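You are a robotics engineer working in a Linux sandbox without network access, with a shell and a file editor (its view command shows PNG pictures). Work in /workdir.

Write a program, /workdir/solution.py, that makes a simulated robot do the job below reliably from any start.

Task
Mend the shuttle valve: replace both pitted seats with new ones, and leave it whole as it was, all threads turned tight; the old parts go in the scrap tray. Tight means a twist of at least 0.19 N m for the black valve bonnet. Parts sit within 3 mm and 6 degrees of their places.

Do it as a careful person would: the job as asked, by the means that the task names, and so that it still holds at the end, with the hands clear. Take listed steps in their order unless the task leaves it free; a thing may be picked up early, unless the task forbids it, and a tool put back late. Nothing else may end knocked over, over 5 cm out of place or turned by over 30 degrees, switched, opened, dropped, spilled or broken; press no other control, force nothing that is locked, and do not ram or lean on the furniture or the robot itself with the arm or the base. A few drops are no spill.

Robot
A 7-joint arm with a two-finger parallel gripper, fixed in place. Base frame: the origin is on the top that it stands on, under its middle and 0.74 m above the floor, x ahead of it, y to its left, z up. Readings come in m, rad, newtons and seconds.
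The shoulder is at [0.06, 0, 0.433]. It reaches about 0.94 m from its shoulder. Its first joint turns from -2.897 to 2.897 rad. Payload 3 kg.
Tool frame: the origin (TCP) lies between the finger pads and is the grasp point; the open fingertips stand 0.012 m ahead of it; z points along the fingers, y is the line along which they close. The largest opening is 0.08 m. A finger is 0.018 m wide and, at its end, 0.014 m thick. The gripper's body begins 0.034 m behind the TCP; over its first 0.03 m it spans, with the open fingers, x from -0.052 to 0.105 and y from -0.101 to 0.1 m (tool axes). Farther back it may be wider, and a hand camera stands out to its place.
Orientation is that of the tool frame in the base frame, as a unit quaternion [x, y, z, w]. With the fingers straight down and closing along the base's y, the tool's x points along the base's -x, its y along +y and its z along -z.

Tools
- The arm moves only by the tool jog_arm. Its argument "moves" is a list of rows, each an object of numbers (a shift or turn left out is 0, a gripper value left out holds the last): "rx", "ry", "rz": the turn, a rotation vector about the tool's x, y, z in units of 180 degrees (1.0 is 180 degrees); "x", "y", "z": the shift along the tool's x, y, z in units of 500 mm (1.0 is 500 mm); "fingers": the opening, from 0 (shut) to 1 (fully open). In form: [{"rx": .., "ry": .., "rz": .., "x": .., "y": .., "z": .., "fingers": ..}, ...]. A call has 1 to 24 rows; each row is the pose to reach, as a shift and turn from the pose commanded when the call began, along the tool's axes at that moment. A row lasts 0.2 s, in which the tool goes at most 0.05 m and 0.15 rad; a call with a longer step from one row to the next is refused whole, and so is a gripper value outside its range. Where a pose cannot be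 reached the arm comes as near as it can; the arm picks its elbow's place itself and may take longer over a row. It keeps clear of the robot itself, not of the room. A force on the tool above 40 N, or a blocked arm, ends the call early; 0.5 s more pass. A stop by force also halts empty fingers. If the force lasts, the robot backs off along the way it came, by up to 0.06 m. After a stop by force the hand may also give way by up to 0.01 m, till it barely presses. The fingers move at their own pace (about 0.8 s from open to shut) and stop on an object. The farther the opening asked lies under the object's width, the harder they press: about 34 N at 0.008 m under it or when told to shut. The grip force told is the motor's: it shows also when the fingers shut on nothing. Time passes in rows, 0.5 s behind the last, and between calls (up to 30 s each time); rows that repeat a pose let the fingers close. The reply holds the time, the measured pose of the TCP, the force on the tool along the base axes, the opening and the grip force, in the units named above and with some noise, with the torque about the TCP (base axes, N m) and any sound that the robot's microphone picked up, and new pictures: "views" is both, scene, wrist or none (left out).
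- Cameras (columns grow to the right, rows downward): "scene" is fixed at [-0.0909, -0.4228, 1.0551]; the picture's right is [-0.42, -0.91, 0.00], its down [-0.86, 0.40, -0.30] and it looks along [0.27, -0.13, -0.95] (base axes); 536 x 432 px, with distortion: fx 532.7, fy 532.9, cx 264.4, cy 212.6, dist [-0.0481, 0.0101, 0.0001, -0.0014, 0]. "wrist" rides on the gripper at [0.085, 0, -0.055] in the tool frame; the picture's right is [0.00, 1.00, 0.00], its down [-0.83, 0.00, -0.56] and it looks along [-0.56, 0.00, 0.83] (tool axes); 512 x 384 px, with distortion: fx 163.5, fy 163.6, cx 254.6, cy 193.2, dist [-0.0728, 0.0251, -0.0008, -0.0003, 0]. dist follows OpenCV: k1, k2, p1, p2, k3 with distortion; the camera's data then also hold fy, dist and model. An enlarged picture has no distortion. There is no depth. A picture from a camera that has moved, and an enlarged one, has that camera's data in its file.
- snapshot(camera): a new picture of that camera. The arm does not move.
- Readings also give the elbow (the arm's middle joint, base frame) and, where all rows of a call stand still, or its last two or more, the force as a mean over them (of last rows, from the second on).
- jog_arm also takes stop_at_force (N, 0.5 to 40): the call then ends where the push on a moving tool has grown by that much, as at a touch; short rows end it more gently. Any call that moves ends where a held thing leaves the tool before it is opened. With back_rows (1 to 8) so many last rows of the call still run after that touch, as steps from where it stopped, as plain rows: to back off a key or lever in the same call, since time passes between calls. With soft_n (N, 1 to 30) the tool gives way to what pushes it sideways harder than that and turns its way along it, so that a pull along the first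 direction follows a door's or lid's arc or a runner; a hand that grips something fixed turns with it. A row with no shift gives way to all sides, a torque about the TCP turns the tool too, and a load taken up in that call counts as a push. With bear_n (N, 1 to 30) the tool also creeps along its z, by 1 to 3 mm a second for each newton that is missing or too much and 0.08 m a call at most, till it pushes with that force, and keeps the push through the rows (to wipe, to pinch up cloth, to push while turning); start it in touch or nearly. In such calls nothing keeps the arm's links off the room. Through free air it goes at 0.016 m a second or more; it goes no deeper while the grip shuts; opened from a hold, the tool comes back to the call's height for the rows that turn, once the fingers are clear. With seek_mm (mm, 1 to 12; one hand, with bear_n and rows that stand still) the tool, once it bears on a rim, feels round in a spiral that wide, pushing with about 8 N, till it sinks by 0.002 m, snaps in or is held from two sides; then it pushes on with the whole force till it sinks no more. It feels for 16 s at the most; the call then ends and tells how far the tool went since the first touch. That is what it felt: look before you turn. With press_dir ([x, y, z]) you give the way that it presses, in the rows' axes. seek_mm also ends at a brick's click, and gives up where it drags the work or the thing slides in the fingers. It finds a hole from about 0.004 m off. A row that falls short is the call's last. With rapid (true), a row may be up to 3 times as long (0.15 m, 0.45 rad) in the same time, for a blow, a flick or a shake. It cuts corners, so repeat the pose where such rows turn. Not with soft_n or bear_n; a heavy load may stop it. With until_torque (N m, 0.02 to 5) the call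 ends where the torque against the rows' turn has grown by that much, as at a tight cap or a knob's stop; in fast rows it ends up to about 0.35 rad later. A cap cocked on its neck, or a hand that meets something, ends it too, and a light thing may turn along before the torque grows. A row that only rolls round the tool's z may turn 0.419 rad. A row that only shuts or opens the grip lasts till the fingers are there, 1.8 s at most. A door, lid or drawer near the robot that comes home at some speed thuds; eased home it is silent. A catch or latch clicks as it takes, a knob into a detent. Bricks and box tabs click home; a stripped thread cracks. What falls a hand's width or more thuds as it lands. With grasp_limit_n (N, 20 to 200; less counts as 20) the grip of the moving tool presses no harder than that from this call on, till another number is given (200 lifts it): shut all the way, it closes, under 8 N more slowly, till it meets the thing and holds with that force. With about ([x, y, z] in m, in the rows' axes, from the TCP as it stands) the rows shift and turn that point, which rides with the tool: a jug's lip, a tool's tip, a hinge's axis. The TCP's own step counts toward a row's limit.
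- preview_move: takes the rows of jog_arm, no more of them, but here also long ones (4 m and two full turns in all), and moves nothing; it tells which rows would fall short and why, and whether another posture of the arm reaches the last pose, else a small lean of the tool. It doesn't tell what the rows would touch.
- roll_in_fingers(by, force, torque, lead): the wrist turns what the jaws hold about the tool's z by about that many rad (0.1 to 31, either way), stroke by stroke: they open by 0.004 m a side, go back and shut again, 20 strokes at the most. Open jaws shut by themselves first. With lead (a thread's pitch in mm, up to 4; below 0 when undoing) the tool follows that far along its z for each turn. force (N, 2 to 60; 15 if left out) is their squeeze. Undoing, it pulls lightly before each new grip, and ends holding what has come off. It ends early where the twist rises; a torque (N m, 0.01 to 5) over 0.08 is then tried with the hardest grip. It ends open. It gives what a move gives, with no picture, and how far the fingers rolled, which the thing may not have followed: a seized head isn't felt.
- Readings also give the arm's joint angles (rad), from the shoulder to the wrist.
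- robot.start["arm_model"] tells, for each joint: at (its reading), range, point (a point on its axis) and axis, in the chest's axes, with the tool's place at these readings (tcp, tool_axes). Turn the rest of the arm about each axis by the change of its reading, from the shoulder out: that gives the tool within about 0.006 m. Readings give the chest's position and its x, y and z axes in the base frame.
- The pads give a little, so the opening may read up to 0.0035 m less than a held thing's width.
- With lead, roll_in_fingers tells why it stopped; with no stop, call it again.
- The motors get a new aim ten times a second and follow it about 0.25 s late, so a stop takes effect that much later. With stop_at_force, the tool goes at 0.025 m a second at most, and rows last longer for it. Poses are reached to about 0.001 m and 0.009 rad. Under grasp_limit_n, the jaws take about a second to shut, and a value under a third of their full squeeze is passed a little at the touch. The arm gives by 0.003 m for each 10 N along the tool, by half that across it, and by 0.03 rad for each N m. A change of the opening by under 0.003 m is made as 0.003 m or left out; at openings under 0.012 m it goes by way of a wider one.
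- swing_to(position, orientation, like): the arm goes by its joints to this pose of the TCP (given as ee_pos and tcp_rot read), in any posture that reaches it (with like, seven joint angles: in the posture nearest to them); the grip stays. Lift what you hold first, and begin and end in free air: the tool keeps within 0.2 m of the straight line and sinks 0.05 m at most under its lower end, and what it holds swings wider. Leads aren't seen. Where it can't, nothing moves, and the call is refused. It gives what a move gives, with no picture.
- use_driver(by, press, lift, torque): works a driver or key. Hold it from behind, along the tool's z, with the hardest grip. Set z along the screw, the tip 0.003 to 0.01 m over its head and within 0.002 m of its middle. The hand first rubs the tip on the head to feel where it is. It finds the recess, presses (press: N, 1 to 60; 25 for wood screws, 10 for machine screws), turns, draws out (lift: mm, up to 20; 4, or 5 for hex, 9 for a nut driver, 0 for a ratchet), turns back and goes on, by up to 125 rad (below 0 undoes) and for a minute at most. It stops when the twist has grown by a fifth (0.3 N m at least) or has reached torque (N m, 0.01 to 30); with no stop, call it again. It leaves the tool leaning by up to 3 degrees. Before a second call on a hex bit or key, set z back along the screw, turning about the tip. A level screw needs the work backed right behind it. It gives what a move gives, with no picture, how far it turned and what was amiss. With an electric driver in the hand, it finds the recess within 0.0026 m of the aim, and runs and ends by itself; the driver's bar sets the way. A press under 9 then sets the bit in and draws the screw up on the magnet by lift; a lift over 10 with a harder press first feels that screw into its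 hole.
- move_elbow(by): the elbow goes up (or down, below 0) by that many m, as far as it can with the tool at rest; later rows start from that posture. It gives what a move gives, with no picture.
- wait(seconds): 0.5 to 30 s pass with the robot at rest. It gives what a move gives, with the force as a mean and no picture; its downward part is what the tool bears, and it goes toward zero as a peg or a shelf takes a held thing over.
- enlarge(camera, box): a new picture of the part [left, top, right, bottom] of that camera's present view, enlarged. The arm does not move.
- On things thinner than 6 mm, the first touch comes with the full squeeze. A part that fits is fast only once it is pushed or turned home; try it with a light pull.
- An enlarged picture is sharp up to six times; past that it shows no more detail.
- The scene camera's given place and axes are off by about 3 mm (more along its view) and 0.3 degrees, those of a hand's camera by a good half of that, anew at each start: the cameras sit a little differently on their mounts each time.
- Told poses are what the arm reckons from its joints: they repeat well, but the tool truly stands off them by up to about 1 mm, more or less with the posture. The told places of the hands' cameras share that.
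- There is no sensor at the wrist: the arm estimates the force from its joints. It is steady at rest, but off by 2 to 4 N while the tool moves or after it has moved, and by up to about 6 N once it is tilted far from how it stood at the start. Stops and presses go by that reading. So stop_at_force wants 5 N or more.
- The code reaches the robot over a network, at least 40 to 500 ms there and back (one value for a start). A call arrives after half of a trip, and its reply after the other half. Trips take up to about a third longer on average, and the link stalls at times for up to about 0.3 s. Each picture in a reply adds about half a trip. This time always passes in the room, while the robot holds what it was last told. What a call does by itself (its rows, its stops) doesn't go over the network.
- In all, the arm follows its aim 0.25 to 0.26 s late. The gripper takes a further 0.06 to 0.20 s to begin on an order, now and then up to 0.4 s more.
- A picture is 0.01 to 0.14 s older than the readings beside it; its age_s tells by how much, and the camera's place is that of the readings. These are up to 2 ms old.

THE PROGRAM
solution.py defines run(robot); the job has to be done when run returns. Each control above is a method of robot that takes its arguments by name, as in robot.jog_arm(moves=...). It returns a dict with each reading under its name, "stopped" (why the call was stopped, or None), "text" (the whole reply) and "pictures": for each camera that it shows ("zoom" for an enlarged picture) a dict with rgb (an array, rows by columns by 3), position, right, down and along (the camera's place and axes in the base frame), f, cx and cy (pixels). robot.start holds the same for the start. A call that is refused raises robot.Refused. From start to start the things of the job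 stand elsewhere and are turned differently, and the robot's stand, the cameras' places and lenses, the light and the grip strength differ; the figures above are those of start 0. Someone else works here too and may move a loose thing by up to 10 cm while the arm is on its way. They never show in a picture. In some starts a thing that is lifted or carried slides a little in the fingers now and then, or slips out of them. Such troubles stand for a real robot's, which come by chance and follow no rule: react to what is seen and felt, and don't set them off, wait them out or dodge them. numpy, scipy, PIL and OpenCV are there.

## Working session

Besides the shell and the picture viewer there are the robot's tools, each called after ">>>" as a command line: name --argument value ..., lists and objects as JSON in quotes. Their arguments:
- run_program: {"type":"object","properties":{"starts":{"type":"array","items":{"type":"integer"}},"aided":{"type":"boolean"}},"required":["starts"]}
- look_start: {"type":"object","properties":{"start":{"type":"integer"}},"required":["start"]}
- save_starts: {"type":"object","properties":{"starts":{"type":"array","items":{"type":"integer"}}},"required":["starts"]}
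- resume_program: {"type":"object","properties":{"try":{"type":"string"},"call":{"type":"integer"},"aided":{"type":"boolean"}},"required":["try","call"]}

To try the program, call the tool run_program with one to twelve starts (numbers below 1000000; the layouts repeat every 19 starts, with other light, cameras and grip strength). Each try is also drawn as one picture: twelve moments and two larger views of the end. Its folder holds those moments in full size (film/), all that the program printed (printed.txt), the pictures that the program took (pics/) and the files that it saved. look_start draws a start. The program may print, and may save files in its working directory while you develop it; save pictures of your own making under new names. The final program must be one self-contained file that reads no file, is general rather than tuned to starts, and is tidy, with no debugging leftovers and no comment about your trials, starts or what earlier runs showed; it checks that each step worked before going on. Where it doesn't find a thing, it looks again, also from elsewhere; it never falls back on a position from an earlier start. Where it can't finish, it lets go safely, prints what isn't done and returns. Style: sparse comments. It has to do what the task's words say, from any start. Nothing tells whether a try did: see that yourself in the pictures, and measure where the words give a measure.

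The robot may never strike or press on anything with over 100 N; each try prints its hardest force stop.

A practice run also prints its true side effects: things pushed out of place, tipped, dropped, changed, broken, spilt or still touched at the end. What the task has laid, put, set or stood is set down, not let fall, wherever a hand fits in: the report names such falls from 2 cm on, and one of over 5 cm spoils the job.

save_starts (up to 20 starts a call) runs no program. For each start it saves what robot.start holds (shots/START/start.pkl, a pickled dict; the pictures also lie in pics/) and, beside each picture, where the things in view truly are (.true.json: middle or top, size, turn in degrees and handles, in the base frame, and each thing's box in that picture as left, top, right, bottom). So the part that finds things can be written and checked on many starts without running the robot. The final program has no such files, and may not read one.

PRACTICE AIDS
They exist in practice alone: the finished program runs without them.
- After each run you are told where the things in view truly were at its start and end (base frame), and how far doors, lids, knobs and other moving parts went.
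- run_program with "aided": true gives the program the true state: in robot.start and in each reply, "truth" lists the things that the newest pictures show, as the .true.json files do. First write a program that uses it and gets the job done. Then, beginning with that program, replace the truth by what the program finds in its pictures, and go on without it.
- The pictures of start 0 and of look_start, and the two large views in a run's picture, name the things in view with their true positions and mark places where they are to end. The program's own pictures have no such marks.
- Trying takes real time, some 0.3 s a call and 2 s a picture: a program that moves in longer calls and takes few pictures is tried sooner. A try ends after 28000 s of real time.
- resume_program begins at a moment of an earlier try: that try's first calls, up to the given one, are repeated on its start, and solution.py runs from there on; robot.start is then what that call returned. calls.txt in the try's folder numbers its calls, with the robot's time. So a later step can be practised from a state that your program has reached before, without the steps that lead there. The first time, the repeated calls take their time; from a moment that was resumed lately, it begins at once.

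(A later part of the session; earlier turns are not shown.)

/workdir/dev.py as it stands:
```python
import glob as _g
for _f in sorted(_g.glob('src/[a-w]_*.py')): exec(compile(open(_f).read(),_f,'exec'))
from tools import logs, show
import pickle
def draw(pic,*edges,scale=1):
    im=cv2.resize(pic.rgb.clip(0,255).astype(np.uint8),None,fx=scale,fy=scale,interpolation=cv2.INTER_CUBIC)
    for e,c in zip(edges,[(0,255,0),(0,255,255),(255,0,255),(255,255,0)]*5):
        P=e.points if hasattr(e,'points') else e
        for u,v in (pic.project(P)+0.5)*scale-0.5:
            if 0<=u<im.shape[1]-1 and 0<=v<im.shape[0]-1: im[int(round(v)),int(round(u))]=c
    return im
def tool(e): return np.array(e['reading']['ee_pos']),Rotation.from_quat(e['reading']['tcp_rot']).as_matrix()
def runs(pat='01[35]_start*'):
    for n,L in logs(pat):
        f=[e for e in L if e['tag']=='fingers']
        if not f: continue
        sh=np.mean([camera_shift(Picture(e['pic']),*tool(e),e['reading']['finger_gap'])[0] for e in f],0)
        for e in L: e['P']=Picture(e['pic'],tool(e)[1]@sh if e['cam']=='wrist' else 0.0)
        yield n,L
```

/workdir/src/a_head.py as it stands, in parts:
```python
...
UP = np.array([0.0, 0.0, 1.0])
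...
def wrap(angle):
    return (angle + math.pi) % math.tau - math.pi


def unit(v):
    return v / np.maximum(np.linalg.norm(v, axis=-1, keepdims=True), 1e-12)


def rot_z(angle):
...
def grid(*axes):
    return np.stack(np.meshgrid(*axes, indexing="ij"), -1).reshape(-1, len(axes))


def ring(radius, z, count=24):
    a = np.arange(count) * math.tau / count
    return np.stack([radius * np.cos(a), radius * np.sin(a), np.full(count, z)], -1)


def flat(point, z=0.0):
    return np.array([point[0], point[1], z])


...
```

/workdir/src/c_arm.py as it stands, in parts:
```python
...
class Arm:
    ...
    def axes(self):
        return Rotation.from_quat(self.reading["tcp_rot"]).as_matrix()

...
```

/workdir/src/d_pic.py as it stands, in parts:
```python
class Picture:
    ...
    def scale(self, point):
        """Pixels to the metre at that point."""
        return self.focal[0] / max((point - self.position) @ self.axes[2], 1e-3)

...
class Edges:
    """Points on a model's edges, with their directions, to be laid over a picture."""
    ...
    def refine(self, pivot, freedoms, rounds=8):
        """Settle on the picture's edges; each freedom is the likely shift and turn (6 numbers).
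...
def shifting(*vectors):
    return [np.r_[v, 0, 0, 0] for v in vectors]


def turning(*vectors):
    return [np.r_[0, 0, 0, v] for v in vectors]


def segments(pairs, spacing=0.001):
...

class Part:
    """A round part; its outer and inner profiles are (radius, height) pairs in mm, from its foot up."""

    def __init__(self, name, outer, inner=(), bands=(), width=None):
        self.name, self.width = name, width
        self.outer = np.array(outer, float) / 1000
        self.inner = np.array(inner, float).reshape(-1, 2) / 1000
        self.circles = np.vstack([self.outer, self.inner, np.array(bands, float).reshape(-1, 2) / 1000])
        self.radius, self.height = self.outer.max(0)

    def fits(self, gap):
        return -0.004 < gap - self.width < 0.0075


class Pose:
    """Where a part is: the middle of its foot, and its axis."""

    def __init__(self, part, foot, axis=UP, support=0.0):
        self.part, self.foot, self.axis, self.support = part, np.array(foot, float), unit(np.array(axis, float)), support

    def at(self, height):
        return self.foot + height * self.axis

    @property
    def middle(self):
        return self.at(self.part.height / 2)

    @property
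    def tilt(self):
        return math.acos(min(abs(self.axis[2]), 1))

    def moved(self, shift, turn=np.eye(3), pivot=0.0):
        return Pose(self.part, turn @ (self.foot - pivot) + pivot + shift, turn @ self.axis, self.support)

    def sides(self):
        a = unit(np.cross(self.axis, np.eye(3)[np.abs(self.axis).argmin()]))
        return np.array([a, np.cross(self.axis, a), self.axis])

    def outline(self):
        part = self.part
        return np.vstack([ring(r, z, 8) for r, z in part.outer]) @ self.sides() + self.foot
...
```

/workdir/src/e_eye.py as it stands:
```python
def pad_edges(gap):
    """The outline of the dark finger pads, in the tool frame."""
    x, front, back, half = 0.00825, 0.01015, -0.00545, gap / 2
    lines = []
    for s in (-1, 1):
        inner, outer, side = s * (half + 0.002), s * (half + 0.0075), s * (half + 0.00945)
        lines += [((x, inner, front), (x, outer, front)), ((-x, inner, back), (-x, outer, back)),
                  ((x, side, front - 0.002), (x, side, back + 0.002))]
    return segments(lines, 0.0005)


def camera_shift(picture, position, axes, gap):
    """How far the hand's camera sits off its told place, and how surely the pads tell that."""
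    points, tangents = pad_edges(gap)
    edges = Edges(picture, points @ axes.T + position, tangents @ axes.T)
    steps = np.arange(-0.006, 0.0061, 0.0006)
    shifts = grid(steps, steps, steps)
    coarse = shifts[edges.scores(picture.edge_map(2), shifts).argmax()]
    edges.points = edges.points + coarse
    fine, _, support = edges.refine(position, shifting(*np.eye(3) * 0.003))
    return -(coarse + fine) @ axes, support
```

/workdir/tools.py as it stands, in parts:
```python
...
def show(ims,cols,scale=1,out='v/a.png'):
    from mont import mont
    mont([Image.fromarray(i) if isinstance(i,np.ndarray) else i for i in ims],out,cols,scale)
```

View /workdir/v/a.png

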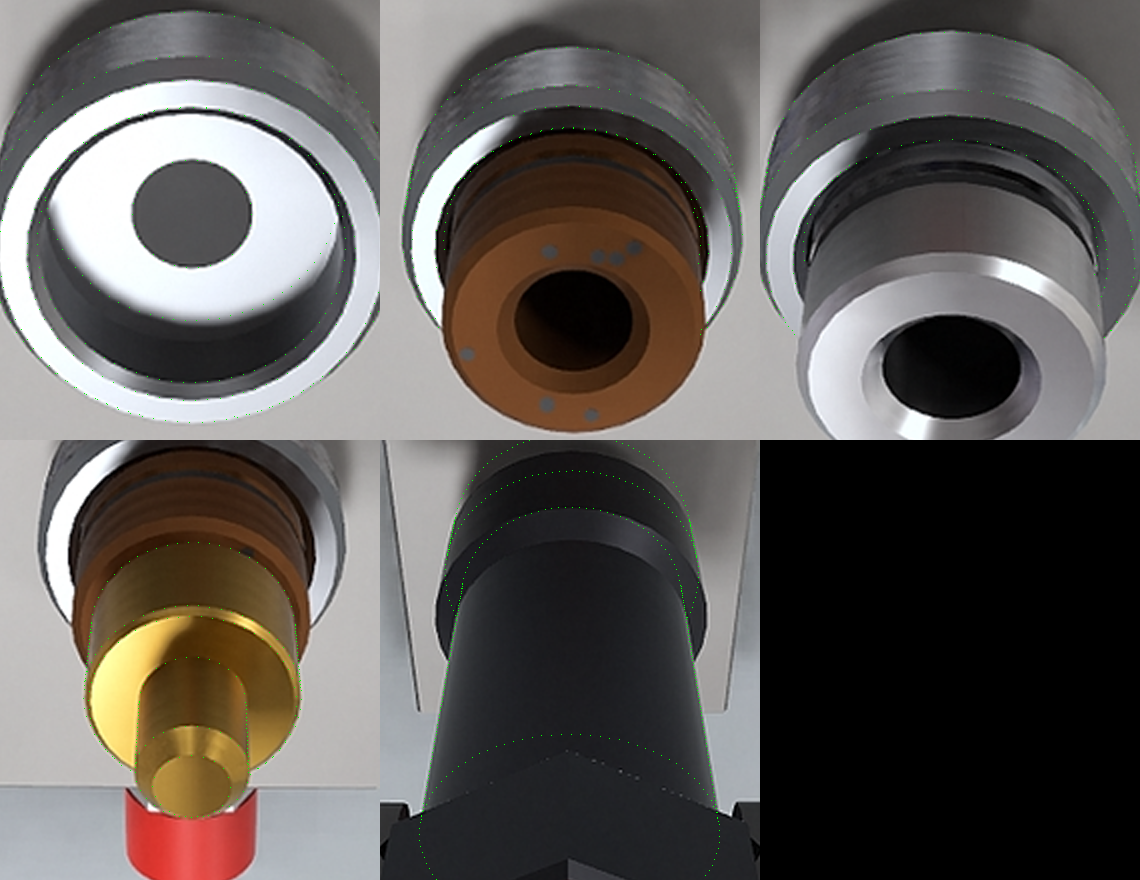

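```bash
cd /workdir
python - <<'E'
s=open('src/d_pic.py').read()
i=s.index('class Part:')
s=s[:i]+'''class Part:
    """A shape in mm: round profiles of (radius, height) pairs from its foot up, and upright prisms."""

    def __init__(self, outer=(), inner=(), bands=(), prisms=(), width=None):
        self.outer, self.inner, bands = (np.array(p, float).reshape(-1, 2) / 1000 for p in (outer, inner, bands))
        self.circles = np.vstack([self.outer, self.inner, bands])
        self.prisms = [(np.array(corners, float) / 1000, low / 1000, high / 1000) for corners, low, high in prisms]
        self.lines = [line for corners, low, high in self.prisms for a, b in zip(corners, np.roll(corners, -1, 0))
                      for line in ((flat(a, low), flat(b, low)), (flat(a, high), flat(b, high)), (flat(a, low), flat(a, high)))]
        self.hull = np.vstack([ring(r, z, 12) for r, z in self.outer] + self.lines)
        self.radius, self.height = np.linalg.norm(self.hull[:, :2], axis=1).max(), self.hull[:, 2].max()
        self.width = width

    def covers(self, points, skin=1e-4):
        radius, z = np.linalg.norm(points[..., :2], axis=-1), points[..., 2]
        solid = np.zeros(z.shape, bool)
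        if len(self.outer):
            solid = (radius < np.interp(z, *self.outer.T[::-1], 0, 0) - skin) & (z < self.height - skin)
        for corners, low, high in self.prisms:
            inward = unit(np.roll(corners, -1, 0) - corners)[:, ::-1] * (-1, 1)
            depth = (points[..., :2] @ inward.T - (corners * inward).sum(1)).min(-1)
            solid |= (depth > skin) & (z > low + skin) & (z < high - skin)
        if len(self.inner):
            solid &= radius > np.interp(z, *self.inner.T[::-1], 0) + skin
        return solid


class Pose:
    """Where a part is: the middle of its foot and its axes, with the share of its edges that was seen."""

    def __init__(self, part, foot, axes=np.eye(3), support=0.0):
        self.part, self.foot, self.axes, self.support = part, np.array(foot, float), axes, support
        self.axis = axes[:, 2]
        self.middle, self.top = self.at(part.height / 2), self.at(part.height)
        self.tilt = math.acos(min(abs(self.axis[2]), 1))
        self.yaw = math.atan2(axes[1, 0], axes[0, 0])

    def at(self, height):
        return self.foot + height * self.axis

    def world(self, points):
        return np.asarray(points) @ self.axes.T + self.foot

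    def local(self, points):
        return (points - self.foot) @ self.axes

    def moved(self, shift, turn=np.eye(3), pivot=0.0):
        return Pose(self.part, turn @ (self.foot - pivot) + pivot + shift, turn @ self.axes, self.support)

    def outline(self):
        return self.world(self.part.hull)

    def edges(self, picture, screens=(), spacing=0.001):
        """The rims, flanks and ridges that the camera sees past the part itself and the screens."""
        part, lines = self.part, list(self.part.lines)
        x, y, _ = self.local(picture.position)
        for (r0, z0), (r1, z1) in zip(part.outer, part.outer[1:]):
            for side in (-1, 1) if r0 == r1 and math.hypot(x, y) > 1.2 * r0 else ():
                spoke = rot_z(math.atan2(y, x) + side * math.acos(r0 / math.hypot(x, y)))[:, 0] * r0
                lines.append((flat(spoke, z0), flat(spoke, z1)))
        pieces = [segments(lines, spacing)] if lines else []
        for radius, z in part.circles:
            rim = ring(radius, z, max(12, int(math.tau * radius / spacing)))
            pieces.append((rim, unit(np.cross(UP, rim))))
        points, tangents = (np.vstack(column) for column in zip(*pieces))
        points, tangents = self.world(points), tangents @ self.axes.T
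        seen = unscreened(picture, points, [self, *screens])
        return Edges(picture, points[seen], tangents[seen])


def unscreened(picture, points, screens):
    depths = np.r_[np.arange(0.0005, 0.012, 0.0007), np.arange(0.012, 0.1, 0.002)]
    rays = points[:, None] + unit(picture.position - points)[:, None] * depths[:, None]
    return ~np.any([screen.part.covers(screen.local(rays)).any(1) for screen in screens], 0)


def span(reach, step):
    count = math.ceil(reach / step)
    return np.arange(-count, count + 1) * step


def match(picture, guesses, reach, freedoms, screens=(), ways=np.eye(3)[:2]):
    """The pose that fits best: each guess is shifted along the ways, then the best ones settle."""
    pixel = 1 / picture.scale(guesses[0].middle)
    step = max(2 * pixel, 0.0005, np.max(reach) / 16)
    spacing = max(3 * pixel, 0.001, guesses[0].part.radius / 25)
    shifts = grid(*[span(r, step) for r in np.broadcast_to(reach, len(ways))]) @ np.array(ways)
    edge_map, ranked = picture.edge_map(max(0.6 * step / pixel, 1.2)), []
    for guess in guesses:
        scores = guess.edges(picture, screens, 1.5 * spacing).scores(edge_map, shifts)
        ranked.append((scores.max(), guess.moved(shifts[scores.argmax()])))
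    settled = []
    for _, pose in sorted(ranked, key=lambda item: -item[0])[:3]:
        shift, turn, pose.support = pose.edges(picture, screens, spacing).refine(pose.middle, freedoms)
        settled.append(pose.moved(shift, turn, pose.middle))
    return max(settled, key=lambda pose: pose.support)
'''
open('src/d_pic.py','w').write(s)
E
git init -q 2>/dev/null; mv src/e_eye.py src/f_eye.py
cat > src/e_parts.py <<'E'
def rectangle(half_x, half_y, x=0, y=0):
    return [(x - half_x, y - half_y), (x + half_x, y - half_y), (x + half_x, y + half_y), (x - half_x, y + half_y)]


SEAT = Part(outer=[(10.85, 0), (11.85, 1), (11.85, 20.9), (10.85, 22)],
            inner=[(6.85, 0), (5.35, 1.6), (5.35, 20.4), (6.85, 22)],
            bands=[(11.75, 9.4), (11.75, 12.2)], width=0.024)
SHUTTLE = Part(outer=[(3.3, 0), (4.8, 2), (4.8, 13), (9.3, 13), (9.9, 13.7), (9.9, 25.6), (9.3, 26.3), (4.8, 26.3),
                      (4.8, 37.3), (3.3, 39.3)], width=0.0096)
BONNET = Part(outer=[(20, 0), (20, 12), (17, 17), (17, 63), (10.5, 77), (10.5, 92), (9.5, 93)],
              prisms=[(ring(20.8, 0, 6)[:, :2], 63, 77)], width=0.036)
NECK = Part(outer=[(16.3, 1.5), (16.3, 10.5), (15.2, 12.5)], inner=[(12.3, 1), (12.3, 11), (13, 12.5)])
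BODY = Part(prisms=[(rectangle(70, 40), 0, 8), (rectangle(40, 30), 8, 54)])
HOLDER = Part(inner=[(5.5, 0), (5.5, 15), (6.5, 16)], prisms=[(rectangle(22, 18), 0, 16)])
TRAY = Part(prisms=[(rectangle(70, 2, y=s * 48), 0, 28) for s in (-1, 1)] + [(rectangle(2, 50, x=s * 68), 0, 28) for s in (-1, 1)])
E
cat > t1.py <<'E'
from dev import *
import time
ims=[]
XY=shifting(*np.diag([.003,.003,.0005]))+turning(UP*.05)
for n,L in runs():
    b=[t for e in L for t in e['truth'] or [] if 'bonnet' in t['name']][0]; V=flat(b['centre']); vy=math.radians(b['yaw'])
    for tag in('cap','holder'):
        e=[e for e in L if e['tag']==tag][0]; pic=e['P']; t=time.time()
        if tag=='cap': ps=match(pic,[Pose(BONNET,V+.054*UP,rot_z(vy+a)) for a in np.radians(np.arange(0,60,6)+2)],.006,XY); ref=V
        else: ref=V+rot_z(vy)@[-.18,-.01,0]; ps=match(pic,[Pose(HOLDER,ref,rot_z(vy))],.012,XY)
        print(n,tag,((ps.foot-ref)@rot_z(vy)*1e3).round(1),round(math.degrees(wrap(ps.yaw-vy)),1),round(ps.support,2),round(time.time()-t,2))
        ims.append(draw(pic,ps.edges(pic)))
show(ims[:6],3)
E
python t1.py
```

```text
013_start16 cap [ 1.6 -1.5 54.1] 0.2 0.54 0.23
013_start16 holder [2.3 0.1 0.3] -0.1 0.72 0.04
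013_start6 cap [ 0.6 -0.4 54.2] 58.4 0.55 0.21
013_start6 holder [ 1.3  0.8 -0.1] 0.0 0.62 0.05
015_start0 cap [ 2.7  0.5 53.8] 0.3 0.6 0.23
015_start0 holder [ 1.9 -0.7 -0.2] -0.0 0.65 0.04
015_start1 cap [-1.   0.1 53.8] -0.1 0.56 0.23
015_start1 holder [-1.   0.1  0.1] -0.0 0.68 0.04
015_start2 cap [-1.  -1.9 53.8] 0.7 0.59 0.22
015_start2 holder [-0.4 -0.8 -0.6] -0.1 0.68 0.04
015_start3 cap [-1.3 -2.1 53.8] 0.3 0.57 0.23
015_start3 holder [-1.  -0.7  0.1] 0.2 0.65 0.04
015_start4 cap [ 0.6  1.5 53.7] 58.5 0.55 0.22
015_start4 holder [ 0.7  1.2 -0.7] -0.0 0.63 0.04
015_start5 cap [-1.4 -2.1 54.2] 2.9 0.53 0.22
015_start5 holder [ 0.9 -1.6 -0.1] -0.1 0.68 0.04
015_start7 cap [ 2.  -1.1 54.1] 2.5 0.53 0.21
015_start7 holder [ 2.5 -0.2 -0.1] 0.2 0.66 0.04
015_start8 cap [ 2.2  0.5 53.5] 0.2 0.55 0.22
015_start8 holder [ 1.8  1.5 -0.4] 0.2 0.71 0.04
```

View /workdir/v/a.png

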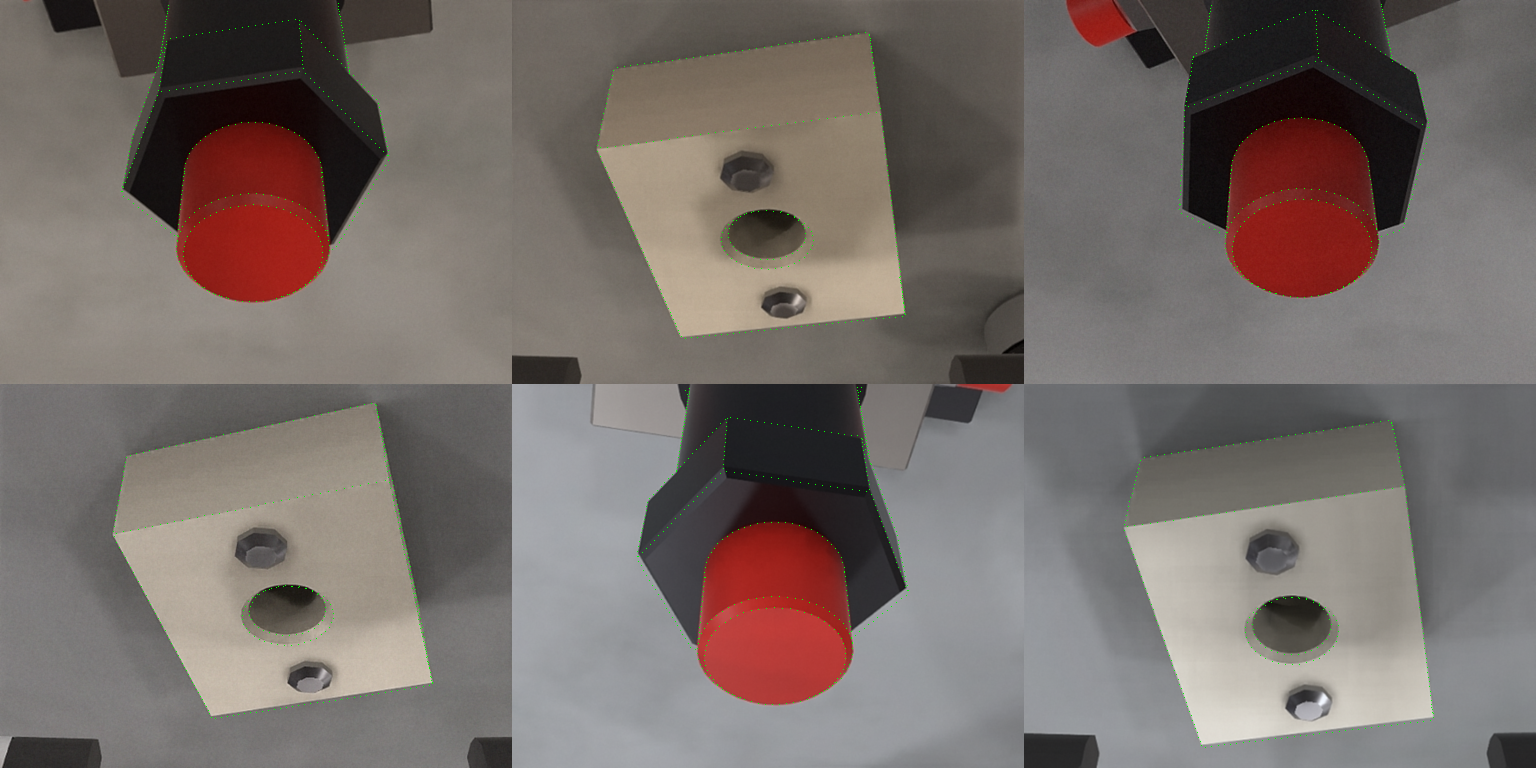

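```bash
cd /workdir && tail -n 22 runs/011_start2/printed.txt | cut -c1-230; echo; tail -n 25 runs/012_start2/printed.txt | cut -c1-230; ls runs/012_start2
```

```text
roll_in_fingers t 520.2 p [0.6404, 0.195, 0.1231] psi 64.9 tilt [0.008  0.0098] F [-2.4, 0.5, -0.1] M [-0.21, -0.21, -0.03] gap 0.0548 0.0 q37 [-0.393, 1.99]  ['fingers rolled: 18.85', 'strokes: 7']
roll_in_fingers t 556.2 p [0.6401, 0.1946, 0.1222] psi -120.7 tilt [0.0169 0.0027] F [-0.6, 2.5, 1.6] M [-0.3, -0.04, 0.0] gap 0.055 0.0 q37 [0.183, -0.541] the twist at the wrist rose to the torque asked for ['fingers rolled: 4.0
zoom  2.70 times; 
[{'name': 'black valve bonnet', 'centre': [0.64, 0.195, 0.099], 'size': [0.042, 0.04, 0.089], 'yaw': 179.0, 'tilt': 0, 'foot_top_z': [0.054, 0.143]}, {'name': 'red bonnet cap', 'centre': [0.64, 0.195, 0.139], 'size': [0.021, 0.021

5 -123.13 1.12 0.0364 None [] [179.0]
6 -123.79 1.09 0.0366 None [] [179.0]
7 -124.46 1.03 0.0368 None [] [179.0]
8 -124.87 1.07 0.0368 None [] [179.0]
9 -125.74 1.09 0.0372 None [] [179.0]
10 -126.51 0.96 0.0376 None [] [179.0]
11 -127.02 1.01 0.0376 None [] [179.0]
12 -127.54 0.98 0.0378 None [] [179.0]
13 -128.56 1.07 0.038 None [] [179.0]
14 -128.92 1.08 0.0382 None [] [179.0]
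15 -130.20 0.82 0.0384 None [] [179.0]
16 -130.97 0.79 0.0388 None [] [179.0]
17 -131.48 0.89 0.0388 None [] [179.0]
18 -132.35 0.89 0.0392 None [] [179.0]
19 -132.46 0.99 0.0392 None [] [179.0]
20 -133.33 1.12 0.0394 None [] [179.0]
21 -133.69 1.17 0.0396 None [] [179.0]
22 -135.08 0.85 0.0398 None [] [179.0]
23 -135.23 1.02 0.0398 None [] [179.0]
24 -136.21 1.02 0.04 None [] [179.0]
25 -136.82 0.98 0.04 None [] [179.0]
26 -137.55 1.03 0.0402 None [] [179.0]
27 -138.06 1.08 0.0402 None [] [179.0]
28 -138.89 0.97 0.0404 None [] [179.0]
29 -139.51 1.1 0.0404 None [] [179.0]
calls.txt
film
film.png
log.pkl
pics
printed.txt
solution.py
```

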